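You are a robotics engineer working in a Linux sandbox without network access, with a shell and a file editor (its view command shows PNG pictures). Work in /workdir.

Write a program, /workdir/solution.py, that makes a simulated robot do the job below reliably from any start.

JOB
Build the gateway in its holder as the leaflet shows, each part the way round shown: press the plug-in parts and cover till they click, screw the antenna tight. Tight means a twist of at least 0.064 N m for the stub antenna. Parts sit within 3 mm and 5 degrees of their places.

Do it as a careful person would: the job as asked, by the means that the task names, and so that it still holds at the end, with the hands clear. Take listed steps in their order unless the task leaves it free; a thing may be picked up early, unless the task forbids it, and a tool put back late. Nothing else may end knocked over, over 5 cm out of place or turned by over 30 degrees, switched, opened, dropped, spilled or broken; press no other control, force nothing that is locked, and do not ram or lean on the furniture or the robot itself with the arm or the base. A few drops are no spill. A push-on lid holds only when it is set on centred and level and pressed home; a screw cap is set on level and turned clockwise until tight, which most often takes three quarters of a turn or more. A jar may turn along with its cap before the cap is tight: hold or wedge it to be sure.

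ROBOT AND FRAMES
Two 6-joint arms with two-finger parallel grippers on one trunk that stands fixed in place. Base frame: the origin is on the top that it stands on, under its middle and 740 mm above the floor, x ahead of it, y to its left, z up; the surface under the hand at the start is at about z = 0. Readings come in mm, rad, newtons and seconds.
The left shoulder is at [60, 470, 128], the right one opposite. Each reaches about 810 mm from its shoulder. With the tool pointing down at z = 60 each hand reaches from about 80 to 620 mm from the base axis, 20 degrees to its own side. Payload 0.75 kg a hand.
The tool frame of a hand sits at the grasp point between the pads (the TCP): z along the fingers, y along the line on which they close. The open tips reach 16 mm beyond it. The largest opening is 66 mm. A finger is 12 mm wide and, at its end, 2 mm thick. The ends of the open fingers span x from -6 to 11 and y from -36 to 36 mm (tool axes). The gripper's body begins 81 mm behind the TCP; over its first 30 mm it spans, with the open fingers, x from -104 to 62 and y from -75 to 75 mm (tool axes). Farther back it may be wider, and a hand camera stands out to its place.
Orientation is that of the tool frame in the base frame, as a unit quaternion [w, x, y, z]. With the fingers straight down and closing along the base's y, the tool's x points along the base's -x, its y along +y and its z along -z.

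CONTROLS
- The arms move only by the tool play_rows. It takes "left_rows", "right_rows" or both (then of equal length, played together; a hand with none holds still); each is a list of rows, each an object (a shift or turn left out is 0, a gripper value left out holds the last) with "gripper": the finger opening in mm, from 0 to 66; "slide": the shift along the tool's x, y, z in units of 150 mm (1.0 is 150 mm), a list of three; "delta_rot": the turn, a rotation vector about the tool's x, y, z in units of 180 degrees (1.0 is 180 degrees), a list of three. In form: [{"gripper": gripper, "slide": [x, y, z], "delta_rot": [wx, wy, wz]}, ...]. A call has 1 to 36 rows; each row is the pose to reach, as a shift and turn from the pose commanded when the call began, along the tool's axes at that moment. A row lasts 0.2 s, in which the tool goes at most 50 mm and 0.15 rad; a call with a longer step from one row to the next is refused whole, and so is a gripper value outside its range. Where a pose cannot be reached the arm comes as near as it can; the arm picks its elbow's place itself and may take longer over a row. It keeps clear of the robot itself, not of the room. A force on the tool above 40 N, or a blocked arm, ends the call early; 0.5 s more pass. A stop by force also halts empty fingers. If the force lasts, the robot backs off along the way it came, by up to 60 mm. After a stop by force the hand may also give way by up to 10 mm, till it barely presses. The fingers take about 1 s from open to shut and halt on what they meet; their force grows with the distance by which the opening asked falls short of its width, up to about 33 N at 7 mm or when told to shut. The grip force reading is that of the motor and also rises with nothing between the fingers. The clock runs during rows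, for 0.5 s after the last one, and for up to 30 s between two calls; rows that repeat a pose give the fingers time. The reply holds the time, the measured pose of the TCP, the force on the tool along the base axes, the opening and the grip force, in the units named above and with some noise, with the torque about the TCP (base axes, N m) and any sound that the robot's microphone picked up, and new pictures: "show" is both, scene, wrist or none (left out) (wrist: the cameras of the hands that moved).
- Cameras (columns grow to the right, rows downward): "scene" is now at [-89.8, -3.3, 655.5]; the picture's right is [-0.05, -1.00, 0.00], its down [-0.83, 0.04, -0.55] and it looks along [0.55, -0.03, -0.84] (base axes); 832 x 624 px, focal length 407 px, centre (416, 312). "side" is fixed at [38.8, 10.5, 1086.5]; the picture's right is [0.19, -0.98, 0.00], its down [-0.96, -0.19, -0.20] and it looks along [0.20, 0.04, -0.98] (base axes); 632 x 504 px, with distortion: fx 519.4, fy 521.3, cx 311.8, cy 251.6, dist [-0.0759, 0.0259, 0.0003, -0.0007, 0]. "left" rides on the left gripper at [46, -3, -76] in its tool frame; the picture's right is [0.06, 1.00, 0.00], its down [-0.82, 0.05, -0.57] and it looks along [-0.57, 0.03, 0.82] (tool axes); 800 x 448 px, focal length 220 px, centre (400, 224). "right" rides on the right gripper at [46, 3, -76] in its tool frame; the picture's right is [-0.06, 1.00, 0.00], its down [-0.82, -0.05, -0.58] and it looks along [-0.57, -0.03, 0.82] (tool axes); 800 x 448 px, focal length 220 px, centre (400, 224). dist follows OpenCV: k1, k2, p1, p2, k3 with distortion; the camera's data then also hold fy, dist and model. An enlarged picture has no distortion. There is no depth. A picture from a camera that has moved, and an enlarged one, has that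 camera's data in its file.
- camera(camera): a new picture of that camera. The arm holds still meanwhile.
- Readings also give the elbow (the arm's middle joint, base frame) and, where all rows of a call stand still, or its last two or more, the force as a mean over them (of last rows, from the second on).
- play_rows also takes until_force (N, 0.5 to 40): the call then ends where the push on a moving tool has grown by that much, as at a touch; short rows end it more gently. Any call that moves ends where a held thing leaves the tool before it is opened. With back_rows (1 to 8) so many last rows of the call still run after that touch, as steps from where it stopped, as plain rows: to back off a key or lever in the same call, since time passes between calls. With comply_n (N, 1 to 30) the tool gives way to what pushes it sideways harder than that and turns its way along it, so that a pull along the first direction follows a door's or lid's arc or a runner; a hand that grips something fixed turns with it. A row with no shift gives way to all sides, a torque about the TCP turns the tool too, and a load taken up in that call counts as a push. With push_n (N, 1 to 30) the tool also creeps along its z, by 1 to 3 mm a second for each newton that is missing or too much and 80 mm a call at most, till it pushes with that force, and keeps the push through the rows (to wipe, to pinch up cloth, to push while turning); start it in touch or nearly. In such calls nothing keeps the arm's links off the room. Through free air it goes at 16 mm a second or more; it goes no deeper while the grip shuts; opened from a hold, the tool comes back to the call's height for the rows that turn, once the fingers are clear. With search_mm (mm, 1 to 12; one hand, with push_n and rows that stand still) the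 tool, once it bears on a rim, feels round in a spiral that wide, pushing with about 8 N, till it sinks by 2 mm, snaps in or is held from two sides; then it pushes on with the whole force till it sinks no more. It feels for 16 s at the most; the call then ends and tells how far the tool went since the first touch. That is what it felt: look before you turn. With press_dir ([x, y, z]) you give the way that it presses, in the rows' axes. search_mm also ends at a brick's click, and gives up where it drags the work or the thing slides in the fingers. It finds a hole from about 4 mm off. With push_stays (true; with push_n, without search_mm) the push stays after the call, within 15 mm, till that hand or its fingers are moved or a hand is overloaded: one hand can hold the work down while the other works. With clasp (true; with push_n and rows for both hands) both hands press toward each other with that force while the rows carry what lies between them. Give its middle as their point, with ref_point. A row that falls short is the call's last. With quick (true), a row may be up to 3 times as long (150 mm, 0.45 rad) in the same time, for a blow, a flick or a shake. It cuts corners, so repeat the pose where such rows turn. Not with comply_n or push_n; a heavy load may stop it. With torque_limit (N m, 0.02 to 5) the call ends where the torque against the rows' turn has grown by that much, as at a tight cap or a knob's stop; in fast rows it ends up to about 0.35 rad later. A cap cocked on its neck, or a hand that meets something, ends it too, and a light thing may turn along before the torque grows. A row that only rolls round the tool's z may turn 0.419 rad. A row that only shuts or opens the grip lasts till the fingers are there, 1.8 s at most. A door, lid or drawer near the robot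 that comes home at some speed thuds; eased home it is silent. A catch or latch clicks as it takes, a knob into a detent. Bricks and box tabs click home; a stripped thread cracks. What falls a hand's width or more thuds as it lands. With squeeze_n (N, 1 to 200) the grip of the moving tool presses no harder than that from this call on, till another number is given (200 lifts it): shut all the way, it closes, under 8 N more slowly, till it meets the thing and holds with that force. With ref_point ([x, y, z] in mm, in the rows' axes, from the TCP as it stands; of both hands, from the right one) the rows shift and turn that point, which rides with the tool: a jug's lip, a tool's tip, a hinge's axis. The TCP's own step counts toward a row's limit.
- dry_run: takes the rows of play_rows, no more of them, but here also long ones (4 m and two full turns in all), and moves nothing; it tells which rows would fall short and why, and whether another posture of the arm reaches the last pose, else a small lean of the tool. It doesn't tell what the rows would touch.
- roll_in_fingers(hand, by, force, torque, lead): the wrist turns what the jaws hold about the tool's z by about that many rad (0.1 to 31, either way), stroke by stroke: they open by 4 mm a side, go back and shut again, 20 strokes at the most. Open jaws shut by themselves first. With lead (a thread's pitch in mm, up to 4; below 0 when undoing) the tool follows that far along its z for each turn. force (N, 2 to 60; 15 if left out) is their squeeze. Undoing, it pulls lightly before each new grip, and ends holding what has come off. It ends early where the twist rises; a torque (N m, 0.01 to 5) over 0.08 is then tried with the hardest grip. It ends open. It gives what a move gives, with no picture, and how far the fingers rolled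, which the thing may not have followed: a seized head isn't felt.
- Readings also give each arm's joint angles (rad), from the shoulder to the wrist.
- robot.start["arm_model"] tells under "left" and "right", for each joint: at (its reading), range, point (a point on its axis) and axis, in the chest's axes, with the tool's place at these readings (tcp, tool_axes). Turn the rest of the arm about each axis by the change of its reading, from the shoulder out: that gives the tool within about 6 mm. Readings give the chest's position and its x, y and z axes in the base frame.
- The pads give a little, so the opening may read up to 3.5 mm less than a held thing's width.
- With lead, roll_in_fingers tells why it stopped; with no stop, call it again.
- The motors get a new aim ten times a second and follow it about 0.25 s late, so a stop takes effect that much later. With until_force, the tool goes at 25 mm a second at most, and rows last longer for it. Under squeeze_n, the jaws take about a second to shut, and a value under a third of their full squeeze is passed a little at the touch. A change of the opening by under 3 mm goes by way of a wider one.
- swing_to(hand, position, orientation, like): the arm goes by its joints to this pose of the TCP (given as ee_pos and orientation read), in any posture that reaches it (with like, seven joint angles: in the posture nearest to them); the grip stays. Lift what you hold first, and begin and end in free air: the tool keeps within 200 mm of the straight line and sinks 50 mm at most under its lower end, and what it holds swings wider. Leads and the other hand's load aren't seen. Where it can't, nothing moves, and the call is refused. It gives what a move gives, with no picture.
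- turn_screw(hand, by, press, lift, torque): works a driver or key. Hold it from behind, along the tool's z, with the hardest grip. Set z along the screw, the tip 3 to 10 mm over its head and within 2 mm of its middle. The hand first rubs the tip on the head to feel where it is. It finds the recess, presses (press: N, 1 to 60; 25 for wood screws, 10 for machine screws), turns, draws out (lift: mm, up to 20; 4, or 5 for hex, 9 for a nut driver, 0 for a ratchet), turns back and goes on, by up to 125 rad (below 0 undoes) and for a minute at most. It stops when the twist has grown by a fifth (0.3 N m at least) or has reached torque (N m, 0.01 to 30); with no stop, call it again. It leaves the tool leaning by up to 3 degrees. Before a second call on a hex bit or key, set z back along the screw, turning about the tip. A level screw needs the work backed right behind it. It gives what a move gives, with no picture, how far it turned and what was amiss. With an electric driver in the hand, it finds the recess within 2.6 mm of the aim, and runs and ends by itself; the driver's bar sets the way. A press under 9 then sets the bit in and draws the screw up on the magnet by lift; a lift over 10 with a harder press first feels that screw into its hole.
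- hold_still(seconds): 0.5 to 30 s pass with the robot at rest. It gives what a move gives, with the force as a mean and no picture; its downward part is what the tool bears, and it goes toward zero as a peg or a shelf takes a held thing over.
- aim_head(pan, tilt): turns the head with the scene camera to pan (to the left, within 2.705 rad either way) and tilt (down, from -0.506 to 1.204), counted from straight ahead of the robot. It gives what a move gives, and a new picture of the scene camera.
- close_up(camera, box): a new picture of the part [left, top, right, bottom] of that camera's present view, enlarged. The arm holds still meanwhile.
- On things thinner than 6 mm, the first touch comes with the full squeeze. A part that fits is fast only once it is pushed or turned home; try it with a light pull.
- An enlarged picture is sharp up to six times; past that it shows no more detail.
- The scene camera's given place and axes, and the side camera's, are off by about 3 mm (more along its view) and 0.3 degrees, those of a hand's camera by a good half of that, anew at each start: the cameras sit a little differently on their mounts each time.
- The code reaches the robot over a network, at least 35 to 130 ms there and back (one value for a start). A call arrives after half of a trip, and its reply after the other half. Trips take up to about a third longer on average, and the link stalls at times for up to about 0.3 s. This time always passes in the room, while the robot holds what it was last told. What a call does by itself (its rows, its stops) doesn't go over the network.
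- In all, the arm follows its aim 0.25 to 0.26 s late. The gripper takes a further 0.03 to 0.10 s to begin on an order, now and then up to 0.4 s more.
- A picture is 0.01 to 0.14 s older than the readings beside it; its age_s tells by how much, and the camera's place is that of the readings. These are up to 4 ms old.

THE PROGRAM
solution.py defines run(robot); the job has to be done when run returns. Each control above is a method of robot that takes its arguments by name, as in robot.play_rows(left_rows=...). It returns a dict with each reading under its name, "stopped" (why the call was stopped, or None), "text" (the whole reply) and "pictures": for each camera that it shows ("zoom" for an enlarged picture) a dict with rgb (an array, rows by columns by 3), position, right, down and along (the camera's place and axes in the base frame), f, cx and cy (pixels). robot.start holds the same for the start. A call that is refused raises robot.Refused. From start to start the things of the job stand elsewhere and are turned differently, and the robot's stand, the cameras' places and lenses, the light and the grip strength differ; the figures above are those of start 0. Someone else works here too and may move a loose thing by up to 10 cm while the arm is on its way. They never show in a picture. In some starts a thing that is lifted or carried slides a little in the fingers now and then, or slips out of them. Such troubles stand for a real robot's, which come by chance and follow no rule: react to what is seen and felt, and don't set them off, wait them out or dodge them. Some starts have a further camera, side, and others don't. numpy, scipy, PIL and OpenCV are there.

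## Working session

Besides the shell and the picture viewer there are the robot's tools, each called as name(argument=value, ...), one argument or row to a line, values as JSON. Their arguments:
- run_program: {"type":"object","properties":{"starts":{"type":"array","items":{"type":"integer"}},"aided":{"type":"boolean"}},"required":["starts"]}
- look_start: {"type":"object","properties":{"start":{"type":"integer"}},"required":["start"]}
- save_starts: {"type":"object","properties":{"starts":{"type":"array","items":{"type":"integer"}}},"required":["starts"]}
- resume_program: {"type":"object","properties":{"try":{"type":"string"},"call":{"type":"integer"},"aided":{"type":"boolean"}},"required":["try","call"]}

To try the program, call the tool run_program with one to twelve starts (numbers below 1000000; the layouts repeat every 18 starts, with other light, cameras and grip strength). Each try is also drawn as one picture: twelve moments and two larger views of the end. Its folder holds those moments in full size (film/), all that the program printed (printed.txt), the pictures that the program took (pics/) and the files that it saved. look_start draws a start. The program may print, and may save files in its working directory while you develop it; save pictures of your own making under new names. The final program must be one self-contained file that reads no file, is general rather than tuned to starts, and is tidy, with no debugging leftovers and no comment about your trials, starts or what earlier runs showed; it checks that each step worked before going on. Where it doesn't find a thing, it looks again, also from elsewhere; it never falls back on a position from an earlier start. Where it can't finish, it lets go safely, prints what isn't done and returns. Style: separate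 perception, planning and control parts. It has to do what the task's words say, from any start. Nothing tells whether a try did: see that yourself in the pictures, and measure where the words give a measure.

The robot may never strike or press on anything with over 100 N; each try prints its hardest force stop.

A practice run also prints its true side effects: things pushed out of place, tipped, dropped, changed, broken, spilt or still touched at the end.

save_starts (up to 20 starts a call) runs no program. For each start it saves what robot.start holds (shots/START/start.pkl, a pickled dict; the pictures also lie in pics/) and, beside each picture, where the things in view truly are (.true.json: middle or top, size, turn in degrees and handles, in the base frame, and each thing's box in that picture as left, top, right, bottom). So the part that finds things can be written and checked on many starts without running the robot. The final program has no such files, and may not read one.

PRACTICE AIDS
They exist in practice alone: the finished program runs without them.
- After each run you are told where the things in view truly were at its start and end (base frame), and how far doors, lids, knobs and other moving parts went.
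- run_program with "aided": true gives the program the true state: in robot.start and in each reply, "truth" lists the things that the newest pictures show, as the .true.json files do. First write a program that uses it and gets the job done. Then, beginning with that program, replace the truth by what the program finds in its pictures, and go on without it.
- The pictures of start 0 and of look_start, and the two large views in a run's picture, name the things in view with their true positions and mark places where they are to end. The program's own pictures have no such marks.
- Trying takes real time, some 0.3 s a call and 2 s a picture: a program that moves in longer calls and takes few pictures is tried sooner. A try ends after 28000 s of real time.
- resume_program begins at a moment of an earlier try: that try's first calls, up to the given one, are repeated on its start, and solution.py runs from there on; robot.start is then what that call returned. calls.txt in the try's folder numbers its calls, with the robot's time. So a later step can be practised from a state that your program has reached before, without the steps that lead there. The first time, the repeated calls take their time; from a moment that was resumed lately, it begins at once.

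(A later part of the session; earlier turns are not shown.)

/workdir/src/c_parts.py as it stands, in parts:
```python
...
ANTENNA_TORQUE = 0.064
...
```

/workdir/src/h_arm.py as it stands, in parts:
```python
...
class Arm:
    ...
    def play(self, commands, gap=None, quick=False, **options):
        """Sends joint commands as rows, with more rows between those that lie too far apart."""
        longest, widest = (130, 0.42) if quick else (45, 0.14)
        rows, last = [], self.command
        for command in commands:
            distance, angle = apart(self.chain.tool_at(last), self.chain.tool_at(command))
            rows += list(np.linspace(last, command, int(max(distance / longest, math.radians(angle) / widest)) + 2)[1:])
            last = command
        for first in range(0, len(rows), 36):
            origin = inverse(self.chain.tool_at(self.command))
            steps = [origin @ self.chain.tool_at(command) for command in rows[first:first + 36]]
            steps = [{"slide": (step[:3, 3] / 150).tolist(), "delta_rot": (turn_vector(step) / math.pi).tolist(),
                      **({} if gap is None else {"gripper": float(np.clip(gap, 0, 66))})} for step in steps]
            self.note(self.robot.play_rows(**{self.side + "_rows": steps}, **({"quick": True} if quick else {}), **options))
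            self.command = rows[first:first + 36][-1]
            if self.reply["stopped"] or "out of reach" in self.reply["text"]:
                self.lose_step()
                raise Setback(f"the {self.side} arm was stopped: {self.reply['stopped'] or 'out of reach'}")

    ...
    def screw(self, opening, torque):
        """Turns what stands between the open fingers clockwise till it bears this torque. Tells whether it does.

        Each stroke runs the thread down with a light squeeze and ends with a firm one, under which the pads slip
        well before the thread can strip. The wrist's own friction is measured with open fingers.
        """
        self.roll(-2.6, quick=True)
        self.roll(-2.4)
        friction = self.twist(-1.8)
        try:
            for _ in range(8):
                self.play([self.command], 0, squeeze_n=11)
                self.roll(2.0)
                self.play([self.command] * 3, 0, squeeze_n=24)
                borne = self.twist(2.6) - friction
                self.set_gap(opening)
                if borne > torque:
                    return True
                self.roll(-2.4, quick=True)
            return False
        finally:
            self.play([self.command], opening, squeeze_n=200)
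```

```bash
cd /workdir; cat src/i_job.py; cat dev/probe.py dev/mk.sh dev/res.sh dev/rp.py dev/lib.py dev/a2.py
```

```text
# ======================================================================================
# The job
# ======================================================================================

MOST_SETBACKS, MOST_MOVES = 14, 45
DOWN = np.array([0.0, 0.0, -10.0])
BY_SIZE = [LEAFLET, HOLDER, BOARD, COVER, ANTENNA, INPUT, RADIO, RELAY, CELL, SIGNAL, POWER]


class Hold:
    """A part between the fingers: its pose in the tool's frame, and where it was taken from."""

    def __init__(self, part, move, in_tool):
        self.part, self.kind, self.move, self.arm = part, part.kind, move, move.arm
        self.in_tool, self.source = in_tool, part.pose

    @property
    def pose(self):
        return self.arm.tool @ self.in_tool

    def tool_for(self, place, above=0.0):
        return shift(z=above) @ place @ inverse(self.in_tool)

    def is_firm(self):
        return -5 < self.arm.gap - self.move.grip.width < 2.5


class Job:
    def __init__(self, robot):
        self.robot, self.eyes = robot, Eyes(robot)
        self.arms = [Arm(robot, side) for side in ("left", "right")]
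        self.leaflet, self.holder = Thing(LEAFLET), Thing(HOLDER)
        self.parts = [Thing(kind, seat) for kind, seat in STEPS]
        self.things = [self.leaflet, self.holder] + self.parts
        self.stand = stand_model([arm.chain.shoulder for arm in self.arms], self.eyes.lenses["scene"].pose[:3, 3])
        self.planner = Planner(self.arms, self.stand, self.things)
        self.working, self.map, self.hold = set(self.arms), None, None

    def do(self):
        for arm in self.arms:
            self.eyes.find_mount(arm)
        self.build()

    def build(self):
        setbacks, surveyed = 0, self.map is not None
        for _ in range(MOST_MOVES):
            part = next((part for part in self.parts if not part.fitted), None)
            if part is None or setbacks > MOST_SETBACKS:
                break
            try:
                if not surveyed:
                    self.survey(part)
                surveyed = True
                self.advance(part)
            except (Setback, self.robot.Refused) as setback:
                print(f"Setback with the {part.kind.name}: {setback}")
                setbacks, surveyed = setbacks + 1, False
                self.recover()
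        self.recover()
        missing = [part.kind.name for part in self.parts if not part.fitted]
        print("Not fitted: " + ", ".join(missing) if missing else "The gateway is built.")

    # ---- Getting about ----

    def go(self, arm, tool, gap=None):
        """Takes a hand, with what it holds, through free air to a pose."""
        hold = self.hold if self.hold is not None and self.hold.arm is arm else None
        load = () if hold is None else (hold.part, hold.in_tool)
        waypoints = self.planner.route(arm, tool, max(gap or 0, arm.gap), *load)
        if waypoints is None:
            raise Setback("no clear way for the hand")
        self.working.add(arm)
        arm.travel(waypoints, gap, 55.0 if hold is None else 36.0)

    def park(self, arm):
        if arm in self.working:
            side = math.copysign(1, arm.chain.shoulder[1])
            self.go(arm, shift(*(arm.chain.shoulder + (200, 40 * side, 170))) @ about("y", 180), 66)
            self.working.discard(arm)

    def employ(self, arm):
        for other in self.arms:
            if other is not arm:
                self.park(other)
        if not arm.calibrated and self.holder.pose is not None:
            toward = (self.holder.pose[:3, 3] - arm.chain.shoulder) * (1, 1, 0)
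            spot = arm.chain.shoulder * (1, 1, 0) + unit(toward) * min(np.linalg.norm(toward) - 10, 520) + UP * 125
            self.go(arm, shift(*spot) @ about("z", heading(toward)) @ about("y", 180), 66)
            self.take_bearings(arm, leeway=30)

    def recover(self):
        """Lays down what is held, and takes both hands out of the way."""
        for _ in range(3):
            try:
                if self.hold is not None:
                    self.put_back(self.hold)
                for arm in list(self.working):
                    arm.relax()
                    if arm.tool[2, 3] < 90:
                        arm.glide(arm.tool @ shift(z=-30), stride=8)
                    self.park(arm)
                return
            except (Setback, self.robot.Refused) as setback:
                print(f"Setback while clearing the hands: {setback}")

    def put_back(self, hold):
        hold.arm.relax()
        if hold.arm.gap < 4:
            hold.part.pose, self.hold = hold.pose, None
            hold.part.lose()
        elif apart(hold.pose, hold.source)[0] < 7:
            self.let_go(hold, hold.move.opening)
        else:
            hold.arm.glide(shift(z=max(0.0, 75 - hold.kind.lowest(hold.pose))) @ hold.arm.tool, stride=8)
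            self.set_down(hold, hold.source)

    # ---- Looking ----

    def survey(self, wanted=None):
        """Finds all loose things anew. What the scene camera does not show is looked for with the hands' cameras."""
        before = {part: part.pose for part in self.parts if not part.fitted and part is not wanted}
        for part in self.parts:
            if not part.fitted:
                part.lose()
        for arm in self.arms:
            self.park(arm)
        search = Search(self.eyes.whole("scene"), functools.partial(self.eyes.close_up, "scene"), self.things,
                        [(self.stand, np.eye(4))])
        for thing in self.missing():
            search.find(thing)
        for part, place in before.items():
            if part.pose is None and place is not None and not search.is_taken(part.kind, place):
                part.pose = place
        self.map = search.map
        self.sweep()

    def missing(self):
        return sorted((thing for thing in self.things if thing.pose is None), key=lambda t: BY_SIZE.index(t.kind))

    def sweep(self):
        """Looks down on one stretch of the table after another while a part or the holder is missing."""
        spots = [np.array([x, y, 0.0]) for x in (150, 370) for y in (-330, -110, 110, 330)]
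        while spots and (wanted := [thing for thing in self.missing() if thing.kind is not LEAFLET]):
            last = wanted[0].lost_at
            spot = spots.pop(0 if last is None else int(np.argmin([np.linalg.norm(spot - last) for spot in spots])))
            arm = min(self.arms, key=lambda arm: np.linalg.norm(spot - arm.chain.shoulder))
            outward = (spot - arm.chain.shoulder) * (1, 1, 0)
            self.employ(arm)
            self.go(arm, shift(*(spot + UP * 150 + unit(outward) * 40)) @ about("z", heading(outward)) @ about("y", 190), 66)
            view, fingers = self.eyes.from_hand(arm)
            search = Search(view, lambda points: self.eyes.from_hand(arm, points)[0], self.things,
                            [(self.stand, np.eye(4))] + fingers, radius=380)
            for thing in wanted:
                search.find(thing)

    def assembly(self, for_kind=None):
        """What has been built so far as one kind of thing, with most trust in what the next part goes onto."""
        model = Model()
        model.add(HOLDER.model, np.eye(4), 1.0 if for_kind in (None, BOARD, COVER) else 0.1)
        for part in self.parts:
            if part.fitted:
                model.add(part.kind.model, part.seat, 0.5 if part.kind.small else 1.0)
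        return Kind("gateway", model, {})

    def take_bearings(self, arm, for_kind=None, load=(), leeway=0):
        """Measures where the tool truly is from how its camera sees the holder."""
        fit = self.eyes.fixed(arm, self.assembly(for_kind), self.holder.pose, load, leeway)
        if fit.score < 0.35:
            raise Setback("the hand's camera does not make out the holder")
        arm.calibrate(self.holder.pose @ inverse(fit.pose) @ arm.tool)

    def measure(self, hold):
        """Measures how a part sits in the fingers."""
        fit = self.eyes.held(hold.arm, hold.kind, hold.in_tool)
        if fit.score < 0.35 or not hold.is_firm():
            raise Setback("it is not seen in the fingers as planned")
        hold.in_tool = inverse(hold.arm.tool) @ fit.pose

    def is_on_holder(self, part):
        middle = apply(inverse(self.holder.pose), part.middle)
        return bool(np.all(np.abs(middle[:2]) < HOLDER.size[:2] / 2 + 15))

    # ---- Taking a part ----

    def advance(self, part):
        """Makes one move with a part: to its seat if that can be done, else to where it can be gripped better."""
        if part.pose is None or self.holder.pose is None:
            raise Setback("it was not found")
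        move = self.inspect(part)
        if move.in_guides and part.kind is ANTENNA:
            self.tighten(part, move)
            return
        hold = self.grip(part, move)
        if move.in_guides and self.seat(hold, part.pose):
            self.finish(hold)
            return
        hold.arm.glide(hold.tool_for(part.pose, part.kind.entry + HOVER), stride=8)
        if not hold.is_firm():
            raise Setback("it did not come along")
        if move.final:
            self.fit(hold)
        else:
            self.set_down(hold, move.target)

    def inspect(self, part):
        """Brings a hand over a part, and settles on a move from what that hand's camera shows."""
        seat = self.holder.pose @ part.seat
        move = self.planner.plan(part, seat, self.map.is_bare)
        surveyed = part.middle
        for _ in range(4):
            if move is None:
                raise Setback("there is no way to grip it")
            arm = move.arm
            self.employ(arm)
            self.go(arm, look_pose(part.kind, part.pose @ move.grip.tool), min(move.grip.width + 30, 66))
            on_holder = self.is_on_holder(part)
            if on_holder:
                self.take_bearings(arm, part.kind, [(part.kind.model, part.pose)], leeway=12)
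            seen = self.eyes.lying(arm, part, self.things)
            if seen is None:
                part.not_at.append(part.middle)
                raise Setback("it is not where it was")
            part.pose, part.not_at = seen, []
            drift = part.middle - surveyed
            drift *= np.linalg.norm(drift) < 15 and not on_holder
            move = self.planner.plan(part, seat, self.map.is_bare, arm, shift(*drift))
            if move is not None and move.arm is arm:
                distance, angle = apart(look_pose(part.kind, part.pose @ move.grip.tool), arm.tool)
                if distance < 30 and angle < 16:
                    return move
        raise Setback("it does not keep still")

    def grip(self, part, move):
        arm, kind = move.arm, part.kind
        grasp = part.pose @ move.grip.tool
        standoff = FINGERTIP[2] - apply(inverse(move.grip.tool), kind.corners)[:, 2].min() + 4
        standoff, onward = shift(z=-min(standoff, 24)), grasp[:3, 2] * 10
        arm.settle(grasp @ standoff, onward, 2.5, move.opening)
        fit = self.eyes.again(arm, kind, part.pose, placed(self.things, without=part))
        if fit.score < 0.4:
            raise Setback("it is no longer under the hand")
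        part.pose = fit.pose
        grasp = part.pose @ move.grip.tool
        if arm.miss(grasp @ standoff) > 1.0:
            arm.settle(grasp @ standoff, onward, 1.0)
        arm.clicked = False
        arm.glide(grasp, stride=6)
        self.hold = Hold(part, move, inverse(move.grip.tool))
        arm.set_gap(0)
        self.hold.in_tool[[0, 2], 3] = apply(inverse(arm.tool), part.pose[:3, 3])[[0, 2]]
        if not self.hold.is_firm():
            raise Setback("the fingers do not hold it as planned")
        return self.hold

    def let_go(self, hold, gap):
        arm = hold.arm
        hold.part.pose = hold.pose
        arm.set_gap(gap)
        self.hold = None
        arm.glide(look_pose(hold.kind, arm.tool), stride=8)

    def set_down(self, hold, place):
        self.go(hold.arm, hold.tool_for(place, HOVER))
        fit = self.eyes.held(hold.arm, hold.kind, hold.in_tool)
        if fit.score > 0.45:
            hold.in_tool = inverse(hold.arm.tool) @ fit.pose
        hold.arm.touch_down(hold.tool_for(place))
        self.let_go(hold, hold.move.grip.width + 12)

    # ---- Fitting a part ----

    def fit(self, hold):
        arm, kind, seat = hold.arm, hold.kind, hold.move.target
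        over = hold.tool_for(seat, kind.entry + HOVER)
        self.go(arm, over if kind.small else shift(*(UP * 20 - seat[:3, 1] * 95)) @ over)
        self.measure(hold)
        self.take_bearings(arm, kind, [(kind.screen, hold.pose)], leeway=12)
        if not kind.small:
            self.go(arm, hold.tool_for(seat, kind.entry + HOVER))
        for _ in range(3):
            arm.settle(hold.tool_for(seat, kind.entry + 4), DOWN, 1.5)
            self.measure(hold)
            self.take_bearings(arm, kind, [(kind.screen, hold.pose)])
            arm.settle(hold.tool_for(seat, kind.entry + 3), DOWN, 0.65)
            if self.seat(hold, seat):
                self.finish(hold)
                return
            arm.relax()
            arm.glide(hold.tool_for(seat, kind.entry + 8), stride=5)
        raise Setback("it does not go into its seat")

    def seat(self, hold, place):
        """Brings a part down from above a place to the level of its seat. Tells whether it went home."""
        arm, kind = hold.arm, hold.kind
        level = (self.holder.pose @ hold.part.seat)[2, 3]
        tool = hold.tool_for(place, level - place[2, 3])
        if kind is ANTENNA:
            arm.touch_down(tool, start=7)
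            return hold.pose[2, 3] - level < 6
        arm.glide(shift(z=-2) @ tool, stride=3)
        if not arm.clicked and hold.pose[2, 3] - level > 1.5:
            arm.rub(shift(z=hold.pose[2, 3] - level - 4) @ tool, 2.0)
        if not kind.clicks:
            arm.glide(shift(z=-2) @ tool, stride=3)
            return hold.pose[2, 3] - level < 3
        arm.press(tool, kind.force if hold.pose[2, 3] - level < 4 else 10)
        return arm.clicked

    def finish(self, hold):
        """Lets a part go. The antenna is then still to be tightened."""
        self.let_go(hold, hold.move.release)
        if hold.kind is not ANTENNA:
            self.check(hold.arm, hold.part)

    def tighten(self, part, move):
        """Screws the antenna, which stands on its post, tight."""
        arm = move.arm
        seat = self.holder.pose @ part.seat @ about("z", heading(part.pose[:3, 0]) - heading(self.holder.pose[:3, 0]))
        grasp, opening = shift(z=1) @ seat @ move.grip.tool, move.grip.width + 12
        arm.settle(shift(z=30) @ grasp, DOWN, 2.0, move.opening)
        self.take_bearings(arm, ANTENNA, [(ANTENNA.model, part.pose)])
        arm.settle(grasp, DOWN, 0.8)
        arm.set_gap(opening)
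        tight = arm.screw(opening, 1.15 * ANTENNA_TORQUE)
        arm.glide(shift(z=LOOK_BACK[True]) @ arm.tool, stride=8)
        if not tight:
            raise Setback("it does not get tight")
        self.check(arm, part)

    def check(self, arm, part):
        """Counts a part as fitted if the camera of the hand that has just let it go shows it in its seat."""
        kind = part.kind
        seat = min(seats_of(kind, self.holder.pose @ part.seat), key=lambda place: apart(place, part.pose)[1])
        self.take_bearings(arm, kind, [(kind.model, seat)], leeway=6)
        fit = self.eyes.again(arm, kind, seat, [(self.assembly().model, self.holder.pose)])
        if fit.score < 0.35:
            raise Setback("it is not seen in its place")
        aside, above, angle = offset_from(kind, seat, fit.pose)
        part.fitted = max(aside, abs(above)) < (4.0 if kind.small else 2.5) and angle < (10 if kind.small else 2.2)
        part.pose = seat if part.fitted else fit.pose


def run(robot):
    Job(robot).do()


# ---- development probe (not part of the final program) ----
import time as _time, re
from PIL import Image as _Image
np.set_printoptions(precision=1, suppress=True, linewidth=200)
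_S = dict(n=0, job=None, t0=_time.time())
def _v(a, p=1): return '[' + ' '.join('%.*f' % (p, x) for x in a) + ']'
def _d(step): return _v(step[:3]) + _v(np.degrees(step[3:]))
def _now():
    j = _S['job']; return '%5.1f' % max(a.reply['time_s'] for a in j.arms) if j else ''
def _say(*a): print(_now(), *a, flush=True)
def _over(view, m, T, others, name):
    e = Edges(view, m, T, others, 4); im = np.clip(view.smooth, 0, 255).astype(np.uint8)
    if len(e.points):
        u = view.project(apply(T, e.points)); f, s = e.search(T, 3); r, _ = e.misfit(T, f)
        for a, ss, rr in zip(u, s, r):
            cv2.circle(im, tuple(int(x) for x in np.round((a - .5) * 16)), 12, (0, 255, 255) if ss > .15 and abs(rr) < 1.5 else (255, 0, 255), -1, cv2.LINE_AA, 4)
    j = _S['job']; arm = min(j.arms, key=lambda a: np.linalg.norm(a.tool[:3, 3] - view.pose[:3, 3]))
    _S.setdefault('rec', []).append(dict(n=_S['n'] + 1, name=name, pic=_S['npic'], cam=view.pose, side=arm.side, balance=j.eyes.balance[arm.side], tool=arm.tool, gap=arm.gap, pose=T, prior=_S.pop('prior', None),
        things=[(t.pose, t.fitted) for t in j.things], hold=j.hold and (j.hold.kind.name, j.hold.in_tool), truth=_S['truth'], offsets=arm.offsets, joints=arm.joints))
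    _pickle.dump(_S['rec'], open('rec.pkl', 'wb'))
    _S['n'] += 1; _Image.fromarray(im).save('o%03d_%s.jpg' % (_S['n'], name.replace(' ', '')), quality=88); return 'o%03d' % _S['n']
def _wrap(cls, name):
    def deco(f):
        old = getattr(cls, name); setattr(cls, name, lambda *a, **k: f(old, *a, **k))
    return deco
@_wrap(Job, '__init__')
def _(old, s, robot): old(s, robot); _S['job'] = s
@_wrap(Eyes, 'from_hand')
def _(old, s, *a, **k): r = old(s, *a, **k); _S['view'] = r; return r
@_wrap(Eyes, 'lying')
def _(old, s, arm, thing, things):
    p0 = _S['prior'] = thing.pose; r = old(s, arm, thing, things); v, f = _S['view']
    _say(' lying', _over(v, thing.kind.model, p0 if r is None else r, f, 'lying' + thing.kind.name), 'LOST' if r is None else _v(apply(r, thing.kind.middle) - apply(p0, thing.kind.middle)) + ' turn %.0f lean %.1f low %.1f' % (apart(r, p0)[1], lean(r[:3, 2]), thing.kind.lowest(r))); return r
@_wrap(Eyes, 'held')
def _(old, s, arm, kind, in_tool):
    _S['prior'] = arm.tool @ in_tool; r = old(s, arm, kind, in_tool); v, f = _S['view']
    _say(' held', _over(v, kind.model, r.pose, f, 'held' + kind.name), '%.2f' % r.score, _d(difference(inverse(arm.tool) @ r.pose, in_tool)), 'gap', arm.gap, _true(kind, r.pose)); return r
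@_wrap(Eyes, 'fixed')
def _(old, s, arm, kind, place, load=(), leeway=0):
    _S['prior'] = place; r = old(s, arm, kind, place, load, leeway); v, f = _S['view']
    tip = apply(arm.tool, FINGERTIP); step = difference(r.pose, place); step[:3] = apply(r.pose @ inverse(place), tip) - tip
    _say(' fixed', _over(v, kind.model, r.pose, f + list(load), 'fixed'), '%.2f n%.0f' % (r.score, r.support), _d(step), 'doubt', _v(r.doubt(), 2)); return r
@_wrap(Arm, 'settle')
def _(old, s, tool, *a, **k):
    n = _S.get('plays', 0); old(s, tool, *a, **k); _say(' settle x%d' % (_S['plays'] - n), _d(difference(s.tool, tool)))
@_wrap(Arm, 'play')
def _(old, s, *a, **k):
    _S['plays'] = _S.get('plays', 0) + 1
    return old(s, *a, **k)
@_wrap(Planner, 'plan')
def _(old, s, part, *a, **k):
    t = _time.process_time(); m = old(s, part, *a, **k)
    _say('plan', part.kind.name, _v(part.pose[:3, 3], 0), None if m is None else '%s w%.0f open%.0f tilt%.0f %s cost %.1f' % (m.arm.side, m.grip.width, m.opening, lean(-m.grip.tool[:3, 2]), 'seat' if m.final else 'STAGE' + _v(m.target[:3, 3], 0), m.cost), '%.1fs' % (_time.process_time() - t)); return m
import pickle as _pickle
class _Spy:
    def __init__(s, robot, start=None, n=0): s._r = robot; s.start = start or robot.start; s.Refused = robot.Refused; _S['calls'] = n; _S['truth'] = s.start.get('truth'); _S['start'] = s.start
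    def __getattr__(s, name):
        def f(**k):
            r = getattr(s._r, name)(**k); _S['calls'] += 1
            if r.get('pictures'): _S['truth'] = r.get('truth'); _S['npic'] = _S.get('npic', 0) + 1
            for l in r['text'].split('\n'):
                if not re.match(r'(time_s|left_|right_|chest|head|(left|right) joints allow|truth|\[|\{)', l) and l.strip() and name not in ('camera', 'close_up'): _say('  text:', l[:260])
            return r
        return f
_NAMES = {'cover': 'gateway cover'}
def _true(kind, place):
    """truth of the nearest such thing, against an estimate, both relative to the housing"""
    j = _S['job']; H = [t for t in _S['start'].get('truth') or [] if t['name'] == 'gateway housing']
    T = [t for t in _S['truth'] or [] if t['name'] == _NAMES.get(kind.name, kind.name)]
    if not T or not H: return ''
    H = shift(H[0]['centre'][0] + 1, H[0]['centre'][1], 0) @ about('z', H[0]['yaw'])
    c = apply(H @ inverse(j.holder.pose) @ place, kind.corners); mid = (c.min(0) + c.max(0)) / 2
    t = min(T, key=lambda t: np.linalg.norm(t['centre'] - mid))
    return 'TRUE-est %s yaw %s tilt %s foot %s' % (_v(t['centre'] - mid), t['yaw'], t['tilt'], t['foot_top_z'][0])
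def _save(j):
    st = dict(start=_S['start'], calls=_S['calls'], things=[(t.pose, t.fitted) for t in j.things], mounts=j.eyes.mounts, map=j.map,
              arms=[{k: v for k, v in a.__dict__.items() if k not in ('robot', 'chain')} for a in j.arms], working=[a.side for a in j.working])
    st['map'] = j.map.bare; st['start'] = {**st['start'], 'pictures': {n: {**p, 'rgb': p['rgb']} for n, p in st['start']['pictures'].items()}}
    _pickle.dump(st, open('state_%03d.pkl' % _S['calls'], 'wb')); _say('STATE', _S['calls'])
def _load(robot, path):
    st = _pickle.load(open(path, 'rb')); j = Job(_Spy(robot, st['start'], st['calls']))
    for t, (p, f) in zip(j.things, st['things']): t.pose, t.fitted = p, f
    for a, d in zip(j.arms, st['arms']): a.__dict__.update(d)
    j.eyes.mounts = st['mounts']; j.working = {a for a in j.arms if a.side in st['working']}
    j.map = ColourMap(View(st['start']['pictures']['scene'])); j.map.bare = st['map']; return j
@_wrap(Job, 'advance')
def _(old, s, part): _save(s); return old(s, part)
_run = run
def run(robot): _run(_Spy(robot))
@_wrap(Job, 'grip')
def _(old, s, part, move):
    r = old(s, part, move); _say(' gripped off by', _v((r.in_tool - inverse(move.grip.tool))[:3, 3]), 'gap', move.arm.gap); return r
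def _show(tag):
    j = _S['job']; h = j.hold
    if h: _say(' ' + tag, _d(difference(h.pose, h.move.target)), 'F', _v(h.arm.force), 'click' if h.arm.clicked else '-')
@_wrap(Arm, 'press')
def _(old, s, tool, force): old(s, tool, force); _show('press %.0f' % force)
@_wrap(Arm, 'rub')
def _(old, s, *a): old(s, *a); _show('rub')
@_wrap(Arm, 'touch_down')
def _(old, s, tool, **k): old(s, tool, **k); _say(' touch', _d(difference(s.tool, tool)), 'F', _v(s.force))
@_wrap(Job, 'check')
def _(old, s, arm, part): old(s, arm, part); _say('CHECK', part.kind.name, part.fitted, _true(part.kind, part.pose))
@_wrap(Arm, 'twist')
def _(old, s, a): r = old(s, a); _say(' twist %.3f' % r, 'F', _v(s.force), 'squeeze', s.reply[s.side + '_finger_force'], 'gap', s.gap); return r
@_wrap(Job, 'survey')
def _(old, s, *a):
    old(s, *a); _say('SURVEY', ' | '.join('%s %s' % (t.kind.name[:7], 'MISSING' if t.pose is None else _v(apply(t.pose, t.kind.middle), 0) + (' lean%.0f' % lean(t.pose[:3, 2]) if lean(t.pose[:3, 2]) > 8 else '')) for t in s.things[2:] if not t.fitted))
@_wrap(Eyes, 'again')
def _(old, s, arm, kind, place, others=()):
    _S['prior'] = place; r = old(s, arm, kind, place, others); v, f = _S['view']
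    _say(' again', _over(v, kind.model, r.pose, f + list(others), 'again' + kind.name), '%.2f' % r.score, _d(difference(r.pose, place)), _true(kind, r.pose) if r.pose[2, 3] > 14 else ''); return r
#!/bin/sh
cd /workdir; cat src/*.py > solution.py; for f in "$@"; do cat dev/$f.py >> solution.py; done; python3 -m py_compile solution.py && echo built
#!/bin/sh
# res.sh RUN CALL : builds a solution that resumes from a saved state
cd /workdir; d=$(ls -d runs/$1_*); printf 'def run(robot):\n    _load(robot, "/workdir/%s/state_%03d.pkl").build()\n' $d $2 > dev/r.py; dev/mk.sh probe r $3
from lib import *
BY={k.name:k for k in KINDS.values()}
ORDER=[LEAFLET,HOLDER]+[k for k,_ in STEPS]
class Rec:
    def __init__(s,run,r,files):
        s.__dict__.update(r); s.run=run; s.file=files[r['pic']-1]
        s.kind=next((k for k in BY.values() if s.name.endswith(k.name)),None); s.fingers=[(finger_model(s.gap),s.tool)]
        s.holder=s.things[1][0]
    @property
    def view(s): return View(loadpic(s.file),s.balance,s.cam)
    def assembly(s,for_kind=None):
        m=Model(); m.add(HOLDER.model,np.eye(4),1.0 if for_kind in (None,BOARD,COVER) else .1)
        for (k,seat),(p,f) in zip(STEPS,s.things[2:]):
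            if f: m.add(k.model,seat,.5 if k.small else 1.)
        return m
    def others(s): return [(k.model,p) for k,(p,f) in zip(ORDER,s.things) if p is not None and (f or k is not s.kind)]
    def err(s,place,kind=None):
        kind=kind or s.kind; n=int(s.run.split('start')[1]); H=[t for t in truth(n) if t['name']=='gateway housing'][0]
        H=shift(H['centre'][0]+1,H['centre'][1],0)@about('z',H['yaw']); c=apply(H@inverse(s.holder)@place,kind.corners); mid=(c.min(0)+c.max(0))/2
        T=[t for t in s.truth or [] if KINDS.get(t['name']) is kind]
        return min((t['centre']-mid for t in T),key=np.linalg.norm) if T else np.full(3,np.nan)
def recs(n):
    d=glob.glob('/workdir/runs/%03d_*'%n)[0]; R=pickle.load(open(d+'/rec.pkl','rb'))
    files=sorted((f for f in glob.glob(d+'/pics/*.png') if not f.split('/')[-1].startswith('000')),key=lambda f:int(f.split('/')[-1].split('_')[0]))
    def cost(k):
        try: return sum(np.linalg.norm(json.load(open(files[k+r['pic']-1][:-4]+'.json'))['position']-r['cam'][:3,3]) for r in R[:12])
        except IndexError: return 1e9
    files=files[min(range(3),key=cost):]
    return [Rec(d.split('/')[-1],r,files) for r in R]
np.set_printoptions(precision=1,suppress=True,linewidth=200)
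import sys; sys.path.insert(0,'/workdir/dev')
from dl import *
import time
for f in sorted(glob.glob('/workdir/src/*.py')): exec(compile(open(f).read(),f,'exec'))
KINDS={'gateway leaflet':LEAFLET,'gateway housing':HOLDER,'main board':BOARD,'gateway cover':COVER,'radio module':RADIO,'input module':INPUT,'relay':RELAY,'backup cell':CELL,'signal terminal':SIGNAL,'power terminal':POWER,'stub antenna':ANTENNA}
def rgb(view): return np.clip(view.smooth,0,255).astype(np.uint8)
def overlay(view,m,T,others=(),scale=1,crop=False,spacing=3,im=None,text=None):
    e=Edges(view,m,T,others,spacing); im=rgb(view) if im is None else im
    if scale!=1: im=cv2.resize(im,None,fx=scale,fy=scale,interpolation=cv2.INTER_CUBIC)
    if len(e.points)==0: return im
    u=view.project(apply(T,e.points)); f,s=e.search(T,3); r,_=e.misfit(T,f)
    for a,ss,rr in zip(u,s,r):
        cv2.circle(im,tuple(np.round((a*scale-.5)*16).astype(int)),8,(0,255,255) if ss>.15 and abs(rr)<1.5 else (255,0,255),-1,cv2.LINE_AA,4)
    if crop:
        lo=np.maximum((u.min(0)-15)*scale,0).astype(int); hi=((u.max(0)+15)*scale).astype(int); im=im[lo[1]:hi[1],lo[0]:hi[0]].copy()
    if text: cv2.putText(im,text,(2,11),0,.4,(255,255,255),1,cv2.LINE_AA)
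    return im
def tile(ims,out,W=1600):
    rows=[];cur=[];w=0
    for im in ims:
        if w+im.shape[1]>W and cur: rows.append(cur);cur=[];w=0
        cur.append(im); w+=im.shape[1]
    rows.append(cur); H=sum(max(i.shape[0] for i in r) for r in rows)
    S=np.zeros((H,max(sum(i.shape[1] for i in r) for r in rows),3),np.uint8); y=0
    for r in rows:
        x=0
        for im in r: S[y:y+im.shape[0],x:x+im.shape[1]]=im; x+=im.shape[1]
        y+=max(i.shape[0] for i in r)
    Image.fromarray(S).save(out)
from rp import *
R=[r for r in recs(28) if r.kind is ANTENNA and r.pose[2,3]>20]; V=[r.view for r in R]
def am(d,b,hb,prof):
    m=Model(); m.prism(circle(0,0,b,20),0,hb,COPPER,creases=False)
    m.stack([(circle(0,0,dd,20),z) for dd,z in [(d,hb)]+prof],(62,60,68),creases=False); return m
for name,m in dict(now=ANTENNA.model,old=am(12,11.9,10.7,[(12,46),(11.4,51.5),(10,56),(8.4,57.4),(5.2,58)]),e=am(12.2,12.1,11,[(12.2,50),(11.6,54),(10.6,56.5),(9,57.6),(6,58)]),a=am(12.3,12.2,10.7,[(12.3,46),(11.7,51.5),(10.3,56),(8.6,57.4),(5.4,58)]),b=am(12,11.9,10.7,[(12,50),(11.6,54),(10.6,56.5),(9,57.6),(6,58)]),
   c=am(12,12,12,[(12,46),(11.4,51.5),(10,56),(8.4,57.4),(5.2,58)]),d=am(12.1,12.1,11,[(12.1,48),(11.5,53),(10.4,56.5),(8.8,57.6),(6,58)])).items():
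    E=[];S=[]
    for r,v in zip(R,V):
        f=Fit(m,[(v,r.fingers)],r.pose,stiffness(5,2),(8,5,3,3),spacing=4.); E.append(r.err(f.pose)); S.append(f.score)
    print(name,np.array(E)[:,2],np.round(S,2))
r=R[4]; ims=[]
for r,v in list(zip(R,V))[3:7]:
    T=Fit(ANTENNA.model,[(v,r.fingers)],r.pose,stiffness(5,2),(8,5,3,3),spacing=4.).pose; ims.append(overlay(v,ANTENNA.model,T,r.fingers,scale=2.5,crop=True,spacing=6))
tile(ims,'/workdir/view/a.png')
```

```bash
cd /workdir; cat runs/030_start0/printed.txt | cut -c1-260; ls runs/030_start0; ls runs/02[5-9]*/state*
```

```text
401.4 STATE 269
401.4 plan stub antenna [370 -364 5] right w12 open28 tilt0 seat cost 0.0 1.3s
408.9  lying o001 [-5.5 4.6 -3.5] turn 8 lean 0.5 low 1.1
408.9 plan stub antenna [365 -360 1] right w12 open28 tilt0 seat cost 0.7 1.3s
412.8  settle x1 [0.3 -1.6 -0.0][0.1 -0.1 -0.1]
412.8  again o002 0.94 [0.3 -0.8 2.5][-0.2 0.2 0.2] 
414.6  settle x1 [0.1 0.8 0.3][-0.1 -0.3 0.4]
418.7  gripped off by [-0.8 0.0 0.4] gap 11.0
425.1  held o003 0.91 [-0.0 -0.1 0.3][0.1 0.4 -0.1] gap 11.0 TRUE-est [-0.3 -0.7 0.3] yaw 2.0 tilt 1 foot 77.0
425.1  fixed o004 0.78 n180 [0.6 1.8 -0.5][0.6 0.1 -0.1] doubt [0.31 0.34]
428.3  settle x1 [0.5 0.1 -0.0][-0.1 0.2 -0.1]
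428.3  held o005 0.82 [-0.1 -0.0 0.7][0.0 0.5 -0.1] gap 11.0 TRUE-est [0.3 1.1 -0.3] yaw 2.0 tilt 0 foot 53.0
428.3  fixed o006 0.78 n203 [-0.9 0.4 1.0][-0.0 -0.2 0.0] doubt [0.24 0.26]
433.6  settle x3 [0.3 0.4 0.8][0.1 0.0 0.0]
439.4  touch [1.0 -0.4 1.1][0.1 -0.0 -0.0] F [0.8 0.4 14.3]
443.7 STATE 294
443.7 plan stub antenna [311 -66 42] right w12 open28 tilt0 seat cost 0.0 0.3s
445.6  fixed o007 0.72 n151 [-0.4 1.4 -1.0][-1.5 -0.1 0.1] doubt [0.82 0.69]
445.6  lying o008 [-0.5 -0.5 0.5] turn 83 lean 1.2 low 41.9
445.6 plan stub antenna [311 -66 42] right w12 open28 tilt0 seat cost 0.6 0.3s
449.4  settle x1 [-0.7 -0.1 -2.1][-0.0 0.0 -0.2]
449.4  fixed o009 0.73 n172 [0.7 -0.3 1.1][0.1 -0.1 0.1] doubt [0.57 0.46]
453.1  settle x2 [-0.1 -0.0 -0.5][-0.4 0.1 -0.1]
Setback with the stub antenna: row 1 steps farther than a row can; nothing moved
462.5 SURVEY stub an [304 -64 81]
462.5 STATE 309
462.5 plan stub antenna [304 -64 52] right w12 open28 tilt0 seat cost 0.0 1.2s
470.8  fixed o010 0.59 n192 [-0.3 -0.1 0.1][0.4 0.1 0.1] doubt [0.38 0.31]
470.8  lying o011 [5.6 -2.8 -14.8] turn 173 lean 0.7 low 37.1
470.8 plan stub antenna [309 -66 37] right w12 open28 tilt0 seat cost 0.6 0.3s
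474.8  settle x1 [0.7 -1.1 1.1][-0.1 0.1 -0.1]
474.8  fixed o012 0.73 n212 [-0.1 -0.3 0.1][0.4 0.1 -0.2] doubt [0.27 0.19]
483.1  settle x5 [0.0 0.7 -0.3][0.2 0.0 0.1]
492.5  twist 0.072 F [2.3 3.8 0.4] squeeze 0.0 gap 23.8
504.7  twist 0.095 F [0.5 1.1 -0.8] squeeze 20.7 gap 11.0
Setback with the stub antenna: row 1 steps farther than a row can; nothing moved
515.3 SURVEY stub an [304 -64 81]
515.3 STATE 347
515.3 plan stub antenna [305 -64 52] right w12 open28 tilt0 seat cost 0.0 1.2s
523.6  fixed o013 0.61 n193 [0.1 0.4 0.2][-0.3 -0.2 0.2] doubt [0.38 0.32]
523.6  lying o014 [5.9 -2.8 -15.1] turn 2 lean 0.7 low 36.8
523.6 plan stub antenna [310 -66 37] right w12 open28 tilt0 seat cost 0.1 0.3s
527.6  settle x1 [0.3 0.2 0.3][0.1 -0.1 0.1]
527.6  fixed o015 0.75 n270 [-0.3 -0.5 0.1][0.4 -0.1 -0.2] doubt [0.22 0.17]
533.0  settle x3 [-0.2 0.3 0.3][0.1 -0.0 0.2]
542.0  twist 0.063 F [0.0 0.7 -0.4] squeeze 0.2 gap 23.7
554.3  twist 0.082 F [2.3 3.0 0.5] squeeze 21.0 gap 11.0
Setback with the stub antenna: row 1 steps farther than a row can; nothing moved
564.7 SURVEY stub an [303 -64 81]
564.7 STATE 383
564.7 plan stub antenna [304 -64 52] right w12 open28 tilt0 seat cost 0.0 1.2s
573.0  fixed o016 0.75 n266 [0.8 0.1 -1.4][0.2 0.6 -0.1] doubt [0.34 0.29]
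573.0  lying o017 [8.1 -3.0 -11.1] turn 7 lean 0.3 low 40.9
573.0 plan stub antenna [311 -66 41] right w12 open28 tilt0 seat cost 0.6 0.3s
577.2  settle x1 [0.2 0.6 -1.2][-0.0 -0.1 -0.1]
577.2  fixed o018 0.86 n256 [-0.6 -0.1 -0.1][0.2 -0.4 -0.1] doubt [0.23 0.20]
583.9  settle x4 [0.6 -0.2 -1.0][-0.0 0.0 0.3]
Setback with the stub antenna: row 1 steps farther than a row can; nothing moved
593.8 SURVEY stub an [303 -64 81]
593.8 STATE 400
593.8 plan stub antenna [304 -64 52] right w12 open28 tilt0 seat cost 0.0 1.3s
602.2  fixed o019 0.59 n186 [-0.3 0.8 1.8][-1.0 -0.3 0.3] doubt [0.40 0.32]
602.2  lying o020 [5.8 -2.9 -17.4] turn 7 lean 1.0 low 34.5
602.2 plan stub antenna [310 -66 35] right w12 open28 tilt0 seat cost 0.6 0.3s
607.8  settle x2 [-0.3 -0.5 -0.9][-0.3 0.1 0.3]
607.8  fixed o021 0.73 n218 [0.4 -1.3 -0.3][0.5 0.2 -0.2] doubt [0.26 0.19]
610.3  settle x1 [-0.6 -0.2 0.2][-0.0 0.0 0.1]
619.8  twist 0.072 F [0.5 1.3 0.4] squeeze 0.0 gap 24.0
632.1  twist 0.100 F [-1.1 -1.1 0.2] squeeze 21.0 gap 11.4
Setback with the stub antenna: row 1 steps farther than a row can; nothing moved
641.0 SURVEY stub an [303 -64 81]
641.0 STATE 434
641.0 plan stub antenna [304 -64 52] right w12 open28 tilt0 seat cost 0.0 1.2s
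649.6  fixed o022 0.58 n188 [-1.0 1.4 0.7][-0.6 -0.8 0.2] doubt [0.40 0.33]
649.6  lying o023 [6.4 -3.0 -18.1] turn 166 lean 0.9 low 33.8
649.6 plan stub antenna [309 -66 34] right w12 open28 tilt0 seat cost 1.2 0.3s
654.1  settle x1 [-0.4 1.1 0.3][-0.2 -0.1 -0.1]
654.1  fixed o024 0.70 n151 [1.0 -0.7 -0.8][0.6 1.1 -0.2] doubt [0.35 0.26]
656.5  settle x1 [-0.0 0.5 -0.0][-0.1 -0.1 0.2]
665.5  twist 0.065 F [-3.4 -5.2 -1.7] squeeze 0.0 gap 24.0
677.8  twist 0.105 F [0.5 -0.9 -0.2] squeeze 20.4 gap 11.4
Setback with the stub antenna: row 1 steps farther than a row can; nothing moved
688.5 SURVEY stub an [303 -64 81]
688.5 STATE 468
688.5 plan stub antenna [304 -64 52] right w12 open28 tilt0 seat cost 0.0 1.2s
696.8  fixed o025 0.74 n267 [0.5 -0.2 -1.2][0.3 0.1 -0.1] doubt [0.34 0.27]
696.8  lying o026 [8.7 -3.0 -11.9] turn 172 lean 0.3 low 40.1
696.8 plan stub antenna [311 -66 40] right w12 open28 tilt0 seat cost 0.7 0.3s
701.0  settle x1 [1.2 -0.4 0.6][0.1 0.2 -0.0]
701.0  fixed o027 0.86 n249 [-0.5 -0.5 0.3][0.2 -0.3 0.0] doubt [0.23 0.21]
704.8  settle x2 [-0.3 0.3 -1.2][-0.0 0.4 0.3]
Setback with the stub antenna: row 1 steps farther than a row can; nothing moved
714.6 SURVEY stub an [303 -64 81]
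714.6 STATE 483
714.6 plan stub antenna [304 -64 52] right w12 open28 tilt0 seat cost 0.0 1.2s
723.0  fixed o028 0.59 n185 [-0.7 0.8 1.5][-1.0 -0.3 0.3] doubt [0.40 0.33]
723.0  lying o029 [6.7 -3.0 -17.6] turn 4 lean 0.8 low 34.3
723.0 plan stub antenna [309 -66 34] right w12 open28 tilt0 seat cost 0.4 0.3s
727.1  settle x1 [-0.7 -0.5 -0.4][0.1 -0.2 -0.2]
727.1  fixed o030 0.74 n274 [0.4 -0.3 -0.3][0.7 -0.0 -0.3] doubt [0.24 0.19]
729.6  settle x1 [-0.1 0.0 0.2][-0.1 0.0 -0.0]
738.7  twist 0.050 F [-1.8 -2.6 -0.3] squeeze 0.0 gap 24.3
751.2  twist 0.135 F [-2.9 -3.6 0.8] squeeze 20.5 gap 11.4
756.4  fixed o031 0.62 n188 [0.1 0.9 -1.5][-0.8 0.6 0.1] doubt [0.55 0.57]
756.4  again o032 0.79 [0.4 -0.4 -0.3][1.1 -0.2 -0.6] TRUE-est [-0.3 0.9 0.8] yaw -170.0 tilt 0 foot 41.0
756.4 CHECK stub antenna True TRUE-est [0.0 0.0 0.5] yaw -170.0 tilt 0 foot 41.0
The gateway is built.
calls.txt
film
film.png
o001_lyingstubantenna.jpg
o002_againstubantenna.jpg
o003_heldstubantenna.jpg
o004_fixed.jpg
o005_heldstubantenna.jpg
o006_fixed.jpg
o007_fixed.jpg
o008_lyingstubantenna.jpg
o009_fixed.jpg
o010_fixed.jpg
o011_lyingstubantenna.jpg
o012_fixed.jpg
o013_fixed.jpg
o014_lyingstubantenna.jpg
o015_fixed.jpg
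o016_fixed.jpg
o017_lyingstubantenna.jpg
o018_fixed.jpg
o019_fixed.jpg
o020_lyingstubantenna.jpg
o021_fixed.jpg
o022_fixed.jpg
o023_lyingstubantenna.jpg
o024_fixed.jpg
o025_fixed.jpg
o026_lyingstubantenna.jpg
o027_fixed.jpg
o028_fixed.jpg
o029_lyingstubantenna.jpg
o030_fixed.jpg
o031_fixed.jpg
o032_againstubantenna.jpg
pics
printed.txt
rec.pkl
solution.py
state_269.pkl
state_294.pkl
state_309.pkl
state_347.pkl
state_383.pkl
state_400.pkl
state_434.pkl
state_468.pkl
state_483.pkl
runs/025_start0/state_018.pkl
runs/025_start0/state_044.pkl
runs/025_start0/state_071.pkl
runs/025_start0/state_097.pkl
runs/025_start0/state_120.pkl
runs/025_start0/state_148.pkl
runs/025_start0/state_173.pkl
runs/025_start0/state_204.pkl
runs/025_start0/state_241.pkl
runs/025_start0/state_272.pkl
runs/026_start0/state_173.pkl
runs/026_start0/state_203.pkl
runs/026_start0/state_227.pkl
runs/026_start0/state_269.pkl
runs/026_start0/state_295.pkl
runs/026_start0/state_303.pkl
runs/026_start0/state_312.pkl
runs/026_start0/state_320.pkl
runs/026_start0/state_328.pkl
runs/026_start0/state_336.pkl
runs/026_start0/state_344.pkl
runs/026_start0/state_352.pkl
runs/026_start0/state_361.pkl
runs/026_start0/state_369.pkl
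runs/026_start0/state_378.pkl
runs/026_start0/state_386.pkl
runs/026_start0/state_394.pkl
runs/026_start0/state_403.pkl
runs/026_start0/state_411.pkl
runs/027_start0/state_269.pkl
runs/028_start0/state_269.pkl
runs/029_start0/state_269.pkl
runs/029_start0/state_400.pkl
runs/029_start0/state_408.pkl
runs/029_start0/state_417.pkl
runs/029_start0/state_425.pkl
runs/029_start0/state_434.pkl
runs/029_start0/state_443.pkl
runs/029_start0/state_451.pkl
runs/029_start0/state_459.pkl
runs/029_start0/state_468.pkl
runs/029_start0/state_477.pkl
runs/029_start0/state_486.pkl
runs/029_start0/state_495.pkl
runs/029_start0/state_504.pkl
runs/029_start0/state_512.pkl
```

```bash
cd /workdir; nproc; python3 - <<'E'
import re
p='src/h_arm.py'; s=open(p).read()
s=s.replace("""            rows += list(np.linspace(last, command, int(max(distance / longest, math.radians(angle) / widest)) + 2)[1:])
""","""            angle = max(math.radians(angle), np.abs(command - last).max())
            rows += list(np.linspace(last, command, int(max(distance / longest, angle / widest)) + 2)[1:])
""")
s=s.replace("self.play([self.command] * 3, 0, squeeze_n=24)","self.play([self.command] * 3, 0, squeeze_n=32)")
open(p,'w').write(s)
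p='src/i_job.py'; s=open(p).read()
s=s.replace("1.15 * ANTENNA_TORQUE","1.25 * ANTENNA_TORQUE")
open(p,'w').write(s)
E
cat dev/f8.py dev/dl.py; ls shots | head -30
```

```text
2
from lib import *
import sys
ims=[]
class Fake:
    def __init__(s,n):
        run=glob.glob(f'/workdir/runs/01[12]_start{n}')[0].split('/')[-1]
        s.P=[loadpic(f) for f,e in runpics(run)]; s.start={'pictures':{'scene':s.P[0]}}; s.n=0
    def camera(s,camera): return {'pictures':{'scene':s.P[0]}}
    def close_up(s,camera,box):
        s.n+=1; F=s.P[0]; c=np.array([box[0]+box[2],box[1]+box[3]])/2; k=832/(box[2]-box[0])
        for z in s.P[1:]:
            kk=z['f']/F['f']; cz=(np.array([416,312])-(z['cx'],z['cy']))/kk+(416,312)
            if np.linalg.norm(cz-c)*kk<170 and .6<kk/k<1.6: return {'pictures':{'zoom':z}}
        z=dict(F); z['rgb']=cv2.resize(F['rgb'][box[1]:box[3],box[0]:box[2]],(832,624),interpolation=cv2.INTER_CUBIC); z['f']=F['f']*k; z['cx']=(416-box[0])*k; z['cy']=(312-box[1])*k
        return {'pictures':{'zoom':z}}
for s in [int(a) for a in sys.argv[1:]] or range(9):
    R=Fake(s); eyes=Eyes(R); V=eyes.whole('scene'); t0=time.time()
    things=[Thing(k) for k in (LEAFLET,HOLDER,BOARD,COVER,ANTENNA,INPUT,RADIO,RELAY,RELAY,CELL,SIGNAL,POWER)]
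    stand=stand_model([(60,470,128),(60,-470,128)],V.pose[:3,3])
    S=Search([V],lambda p:eyes.close_up('scene',p),things,[(stand,np.eye(4))]); tr=truth(s); o=[]; im=rgb(V)
    for th in things:
        S.find(th)
        if th.pose is None: o.append(th.kind.name+' MISSING'); continue
        m=apply(th.pose,th.kind.middle) if th.kind is not LEAFLET else th.pose[:3,3]
        t=min([t for t in tr if KINDS.get(t['name']) is th.kind],key=lambda t:np.linalg.norm(m-t['centre'])); d=np.linalg.norm((m-t['centre'])[:2]); k=th.kind
        dy=(heading(th.pose[:3,0])-t["yaw"]+k.period/2)%k.period-k.period/2
        if d>8 or (k is not ANTENNA and abs(dy)>3) or abs(lean(th.pose[:3,2])-t['tilt'])>4: o.append('%s %s yaw %.0f tilt %.0f/%d'%(k.name,(m-t['centre']).round(),dy,lean(th.pose[:3,2]),t['tilt']))
        im=overlay(V,k.model,th.pose,im=im)
    im=overlay(V,stand,np.eye(4),im=im)
    print(s,'%.1fs'%(time.time()-t0),R.n,'zooms',o); ims.append(im)
tile(ims[:4],'/workdir/view/a.png',1700)
import numpy as np, json, pickle, glob, cv2
from PIL import Image
from explib import *
def loadpic(path):
    j=json.load(open(path[:-4]+'.json')); j={k:(np.array(v) if isinstance(v,list) else v) for k,v in j.items()}
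    j['rgb']=np.array(Image.open(path).convert('RGB')); return j
def runpics(run):
    """pictures of an experiment with the log entry that took them"""
    L=pickle.load(open(f'/workdir/runs/{run}/log.pkl','rb'))
    files=sorted(f for f in glob.glob(f'/workdir/runs/{run}/pics/*.png') if not f.split('/')[-1].startswith('000'))
    E=[e for e in L if e['pics']]
    assert len(E)==len(files),(len(E),len(files))
    return list(zip(files,E))
def truth(start):
    seen={}
    for f in sorted(glob.glob(f'/workdir/shots/{start%18}/pics/*.true.json')):
        for t in json.load(open(f))['things']: seen[(t['name'],tuple(t['centre']))]=t
    return list(seen.values())
def Tof(R,p):
    T=np.eye(4); T[:3,:3]=R; T[:3,3]=p; return T
def ortho(c,T,x0,x1,y0,y1,z,s,grid=10):
    xs=np.arange(x0,x1,1/s); ys=np.arange(y1,y0,-1/s); X_,Y_=np.meshgrid(xs,ys)
    P=np.stack([X_,Y_,X_*0+z],-1)@T[:3,:3].T+T[:3,3]-c['position']
    d=P@c['along']; u=c['cx']+c['f']*(P@c['right'])/d-.5; v=c['cy']+c['f']*(P@c['down'])/d-.5
    im=cv2.remap(c['rgb'],u.astype('f4'),v.astype('f4'),cv2.INTER_CUBIC)
    if grid:
        ov=im.copy()
        for x in np.arange(np.ceil(x0/grid)*grid,x1,grid):
            i=int(round((x-x0)*s)); cv2.line(ov,(i,0),(i,im.shape[0]),(255,255,0),1); cv2.putText(im,'%g'%x,(i+2,12),0,.4,(255,255,255))
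        for y in np.arange(np.ceil(y0/grid)*grid,y1,grid):
            i=int(round((y1-y)*s)); cv2.line(ov,(0,i),(im.shape[1],i),(255,255,0),1); cv2.putText(im,'%g'%y,(2,i-2),0,.4,(255,255,255))
        im=cv2.addWeighted(im,.72,ov,.28,0)
    return im
0
1
10
11
12
13
14
15
16
17
2
3
4
5
6
7
8
9
```

```bash
cd /workdir; dev/mk.sh probe
```

```text
built
```

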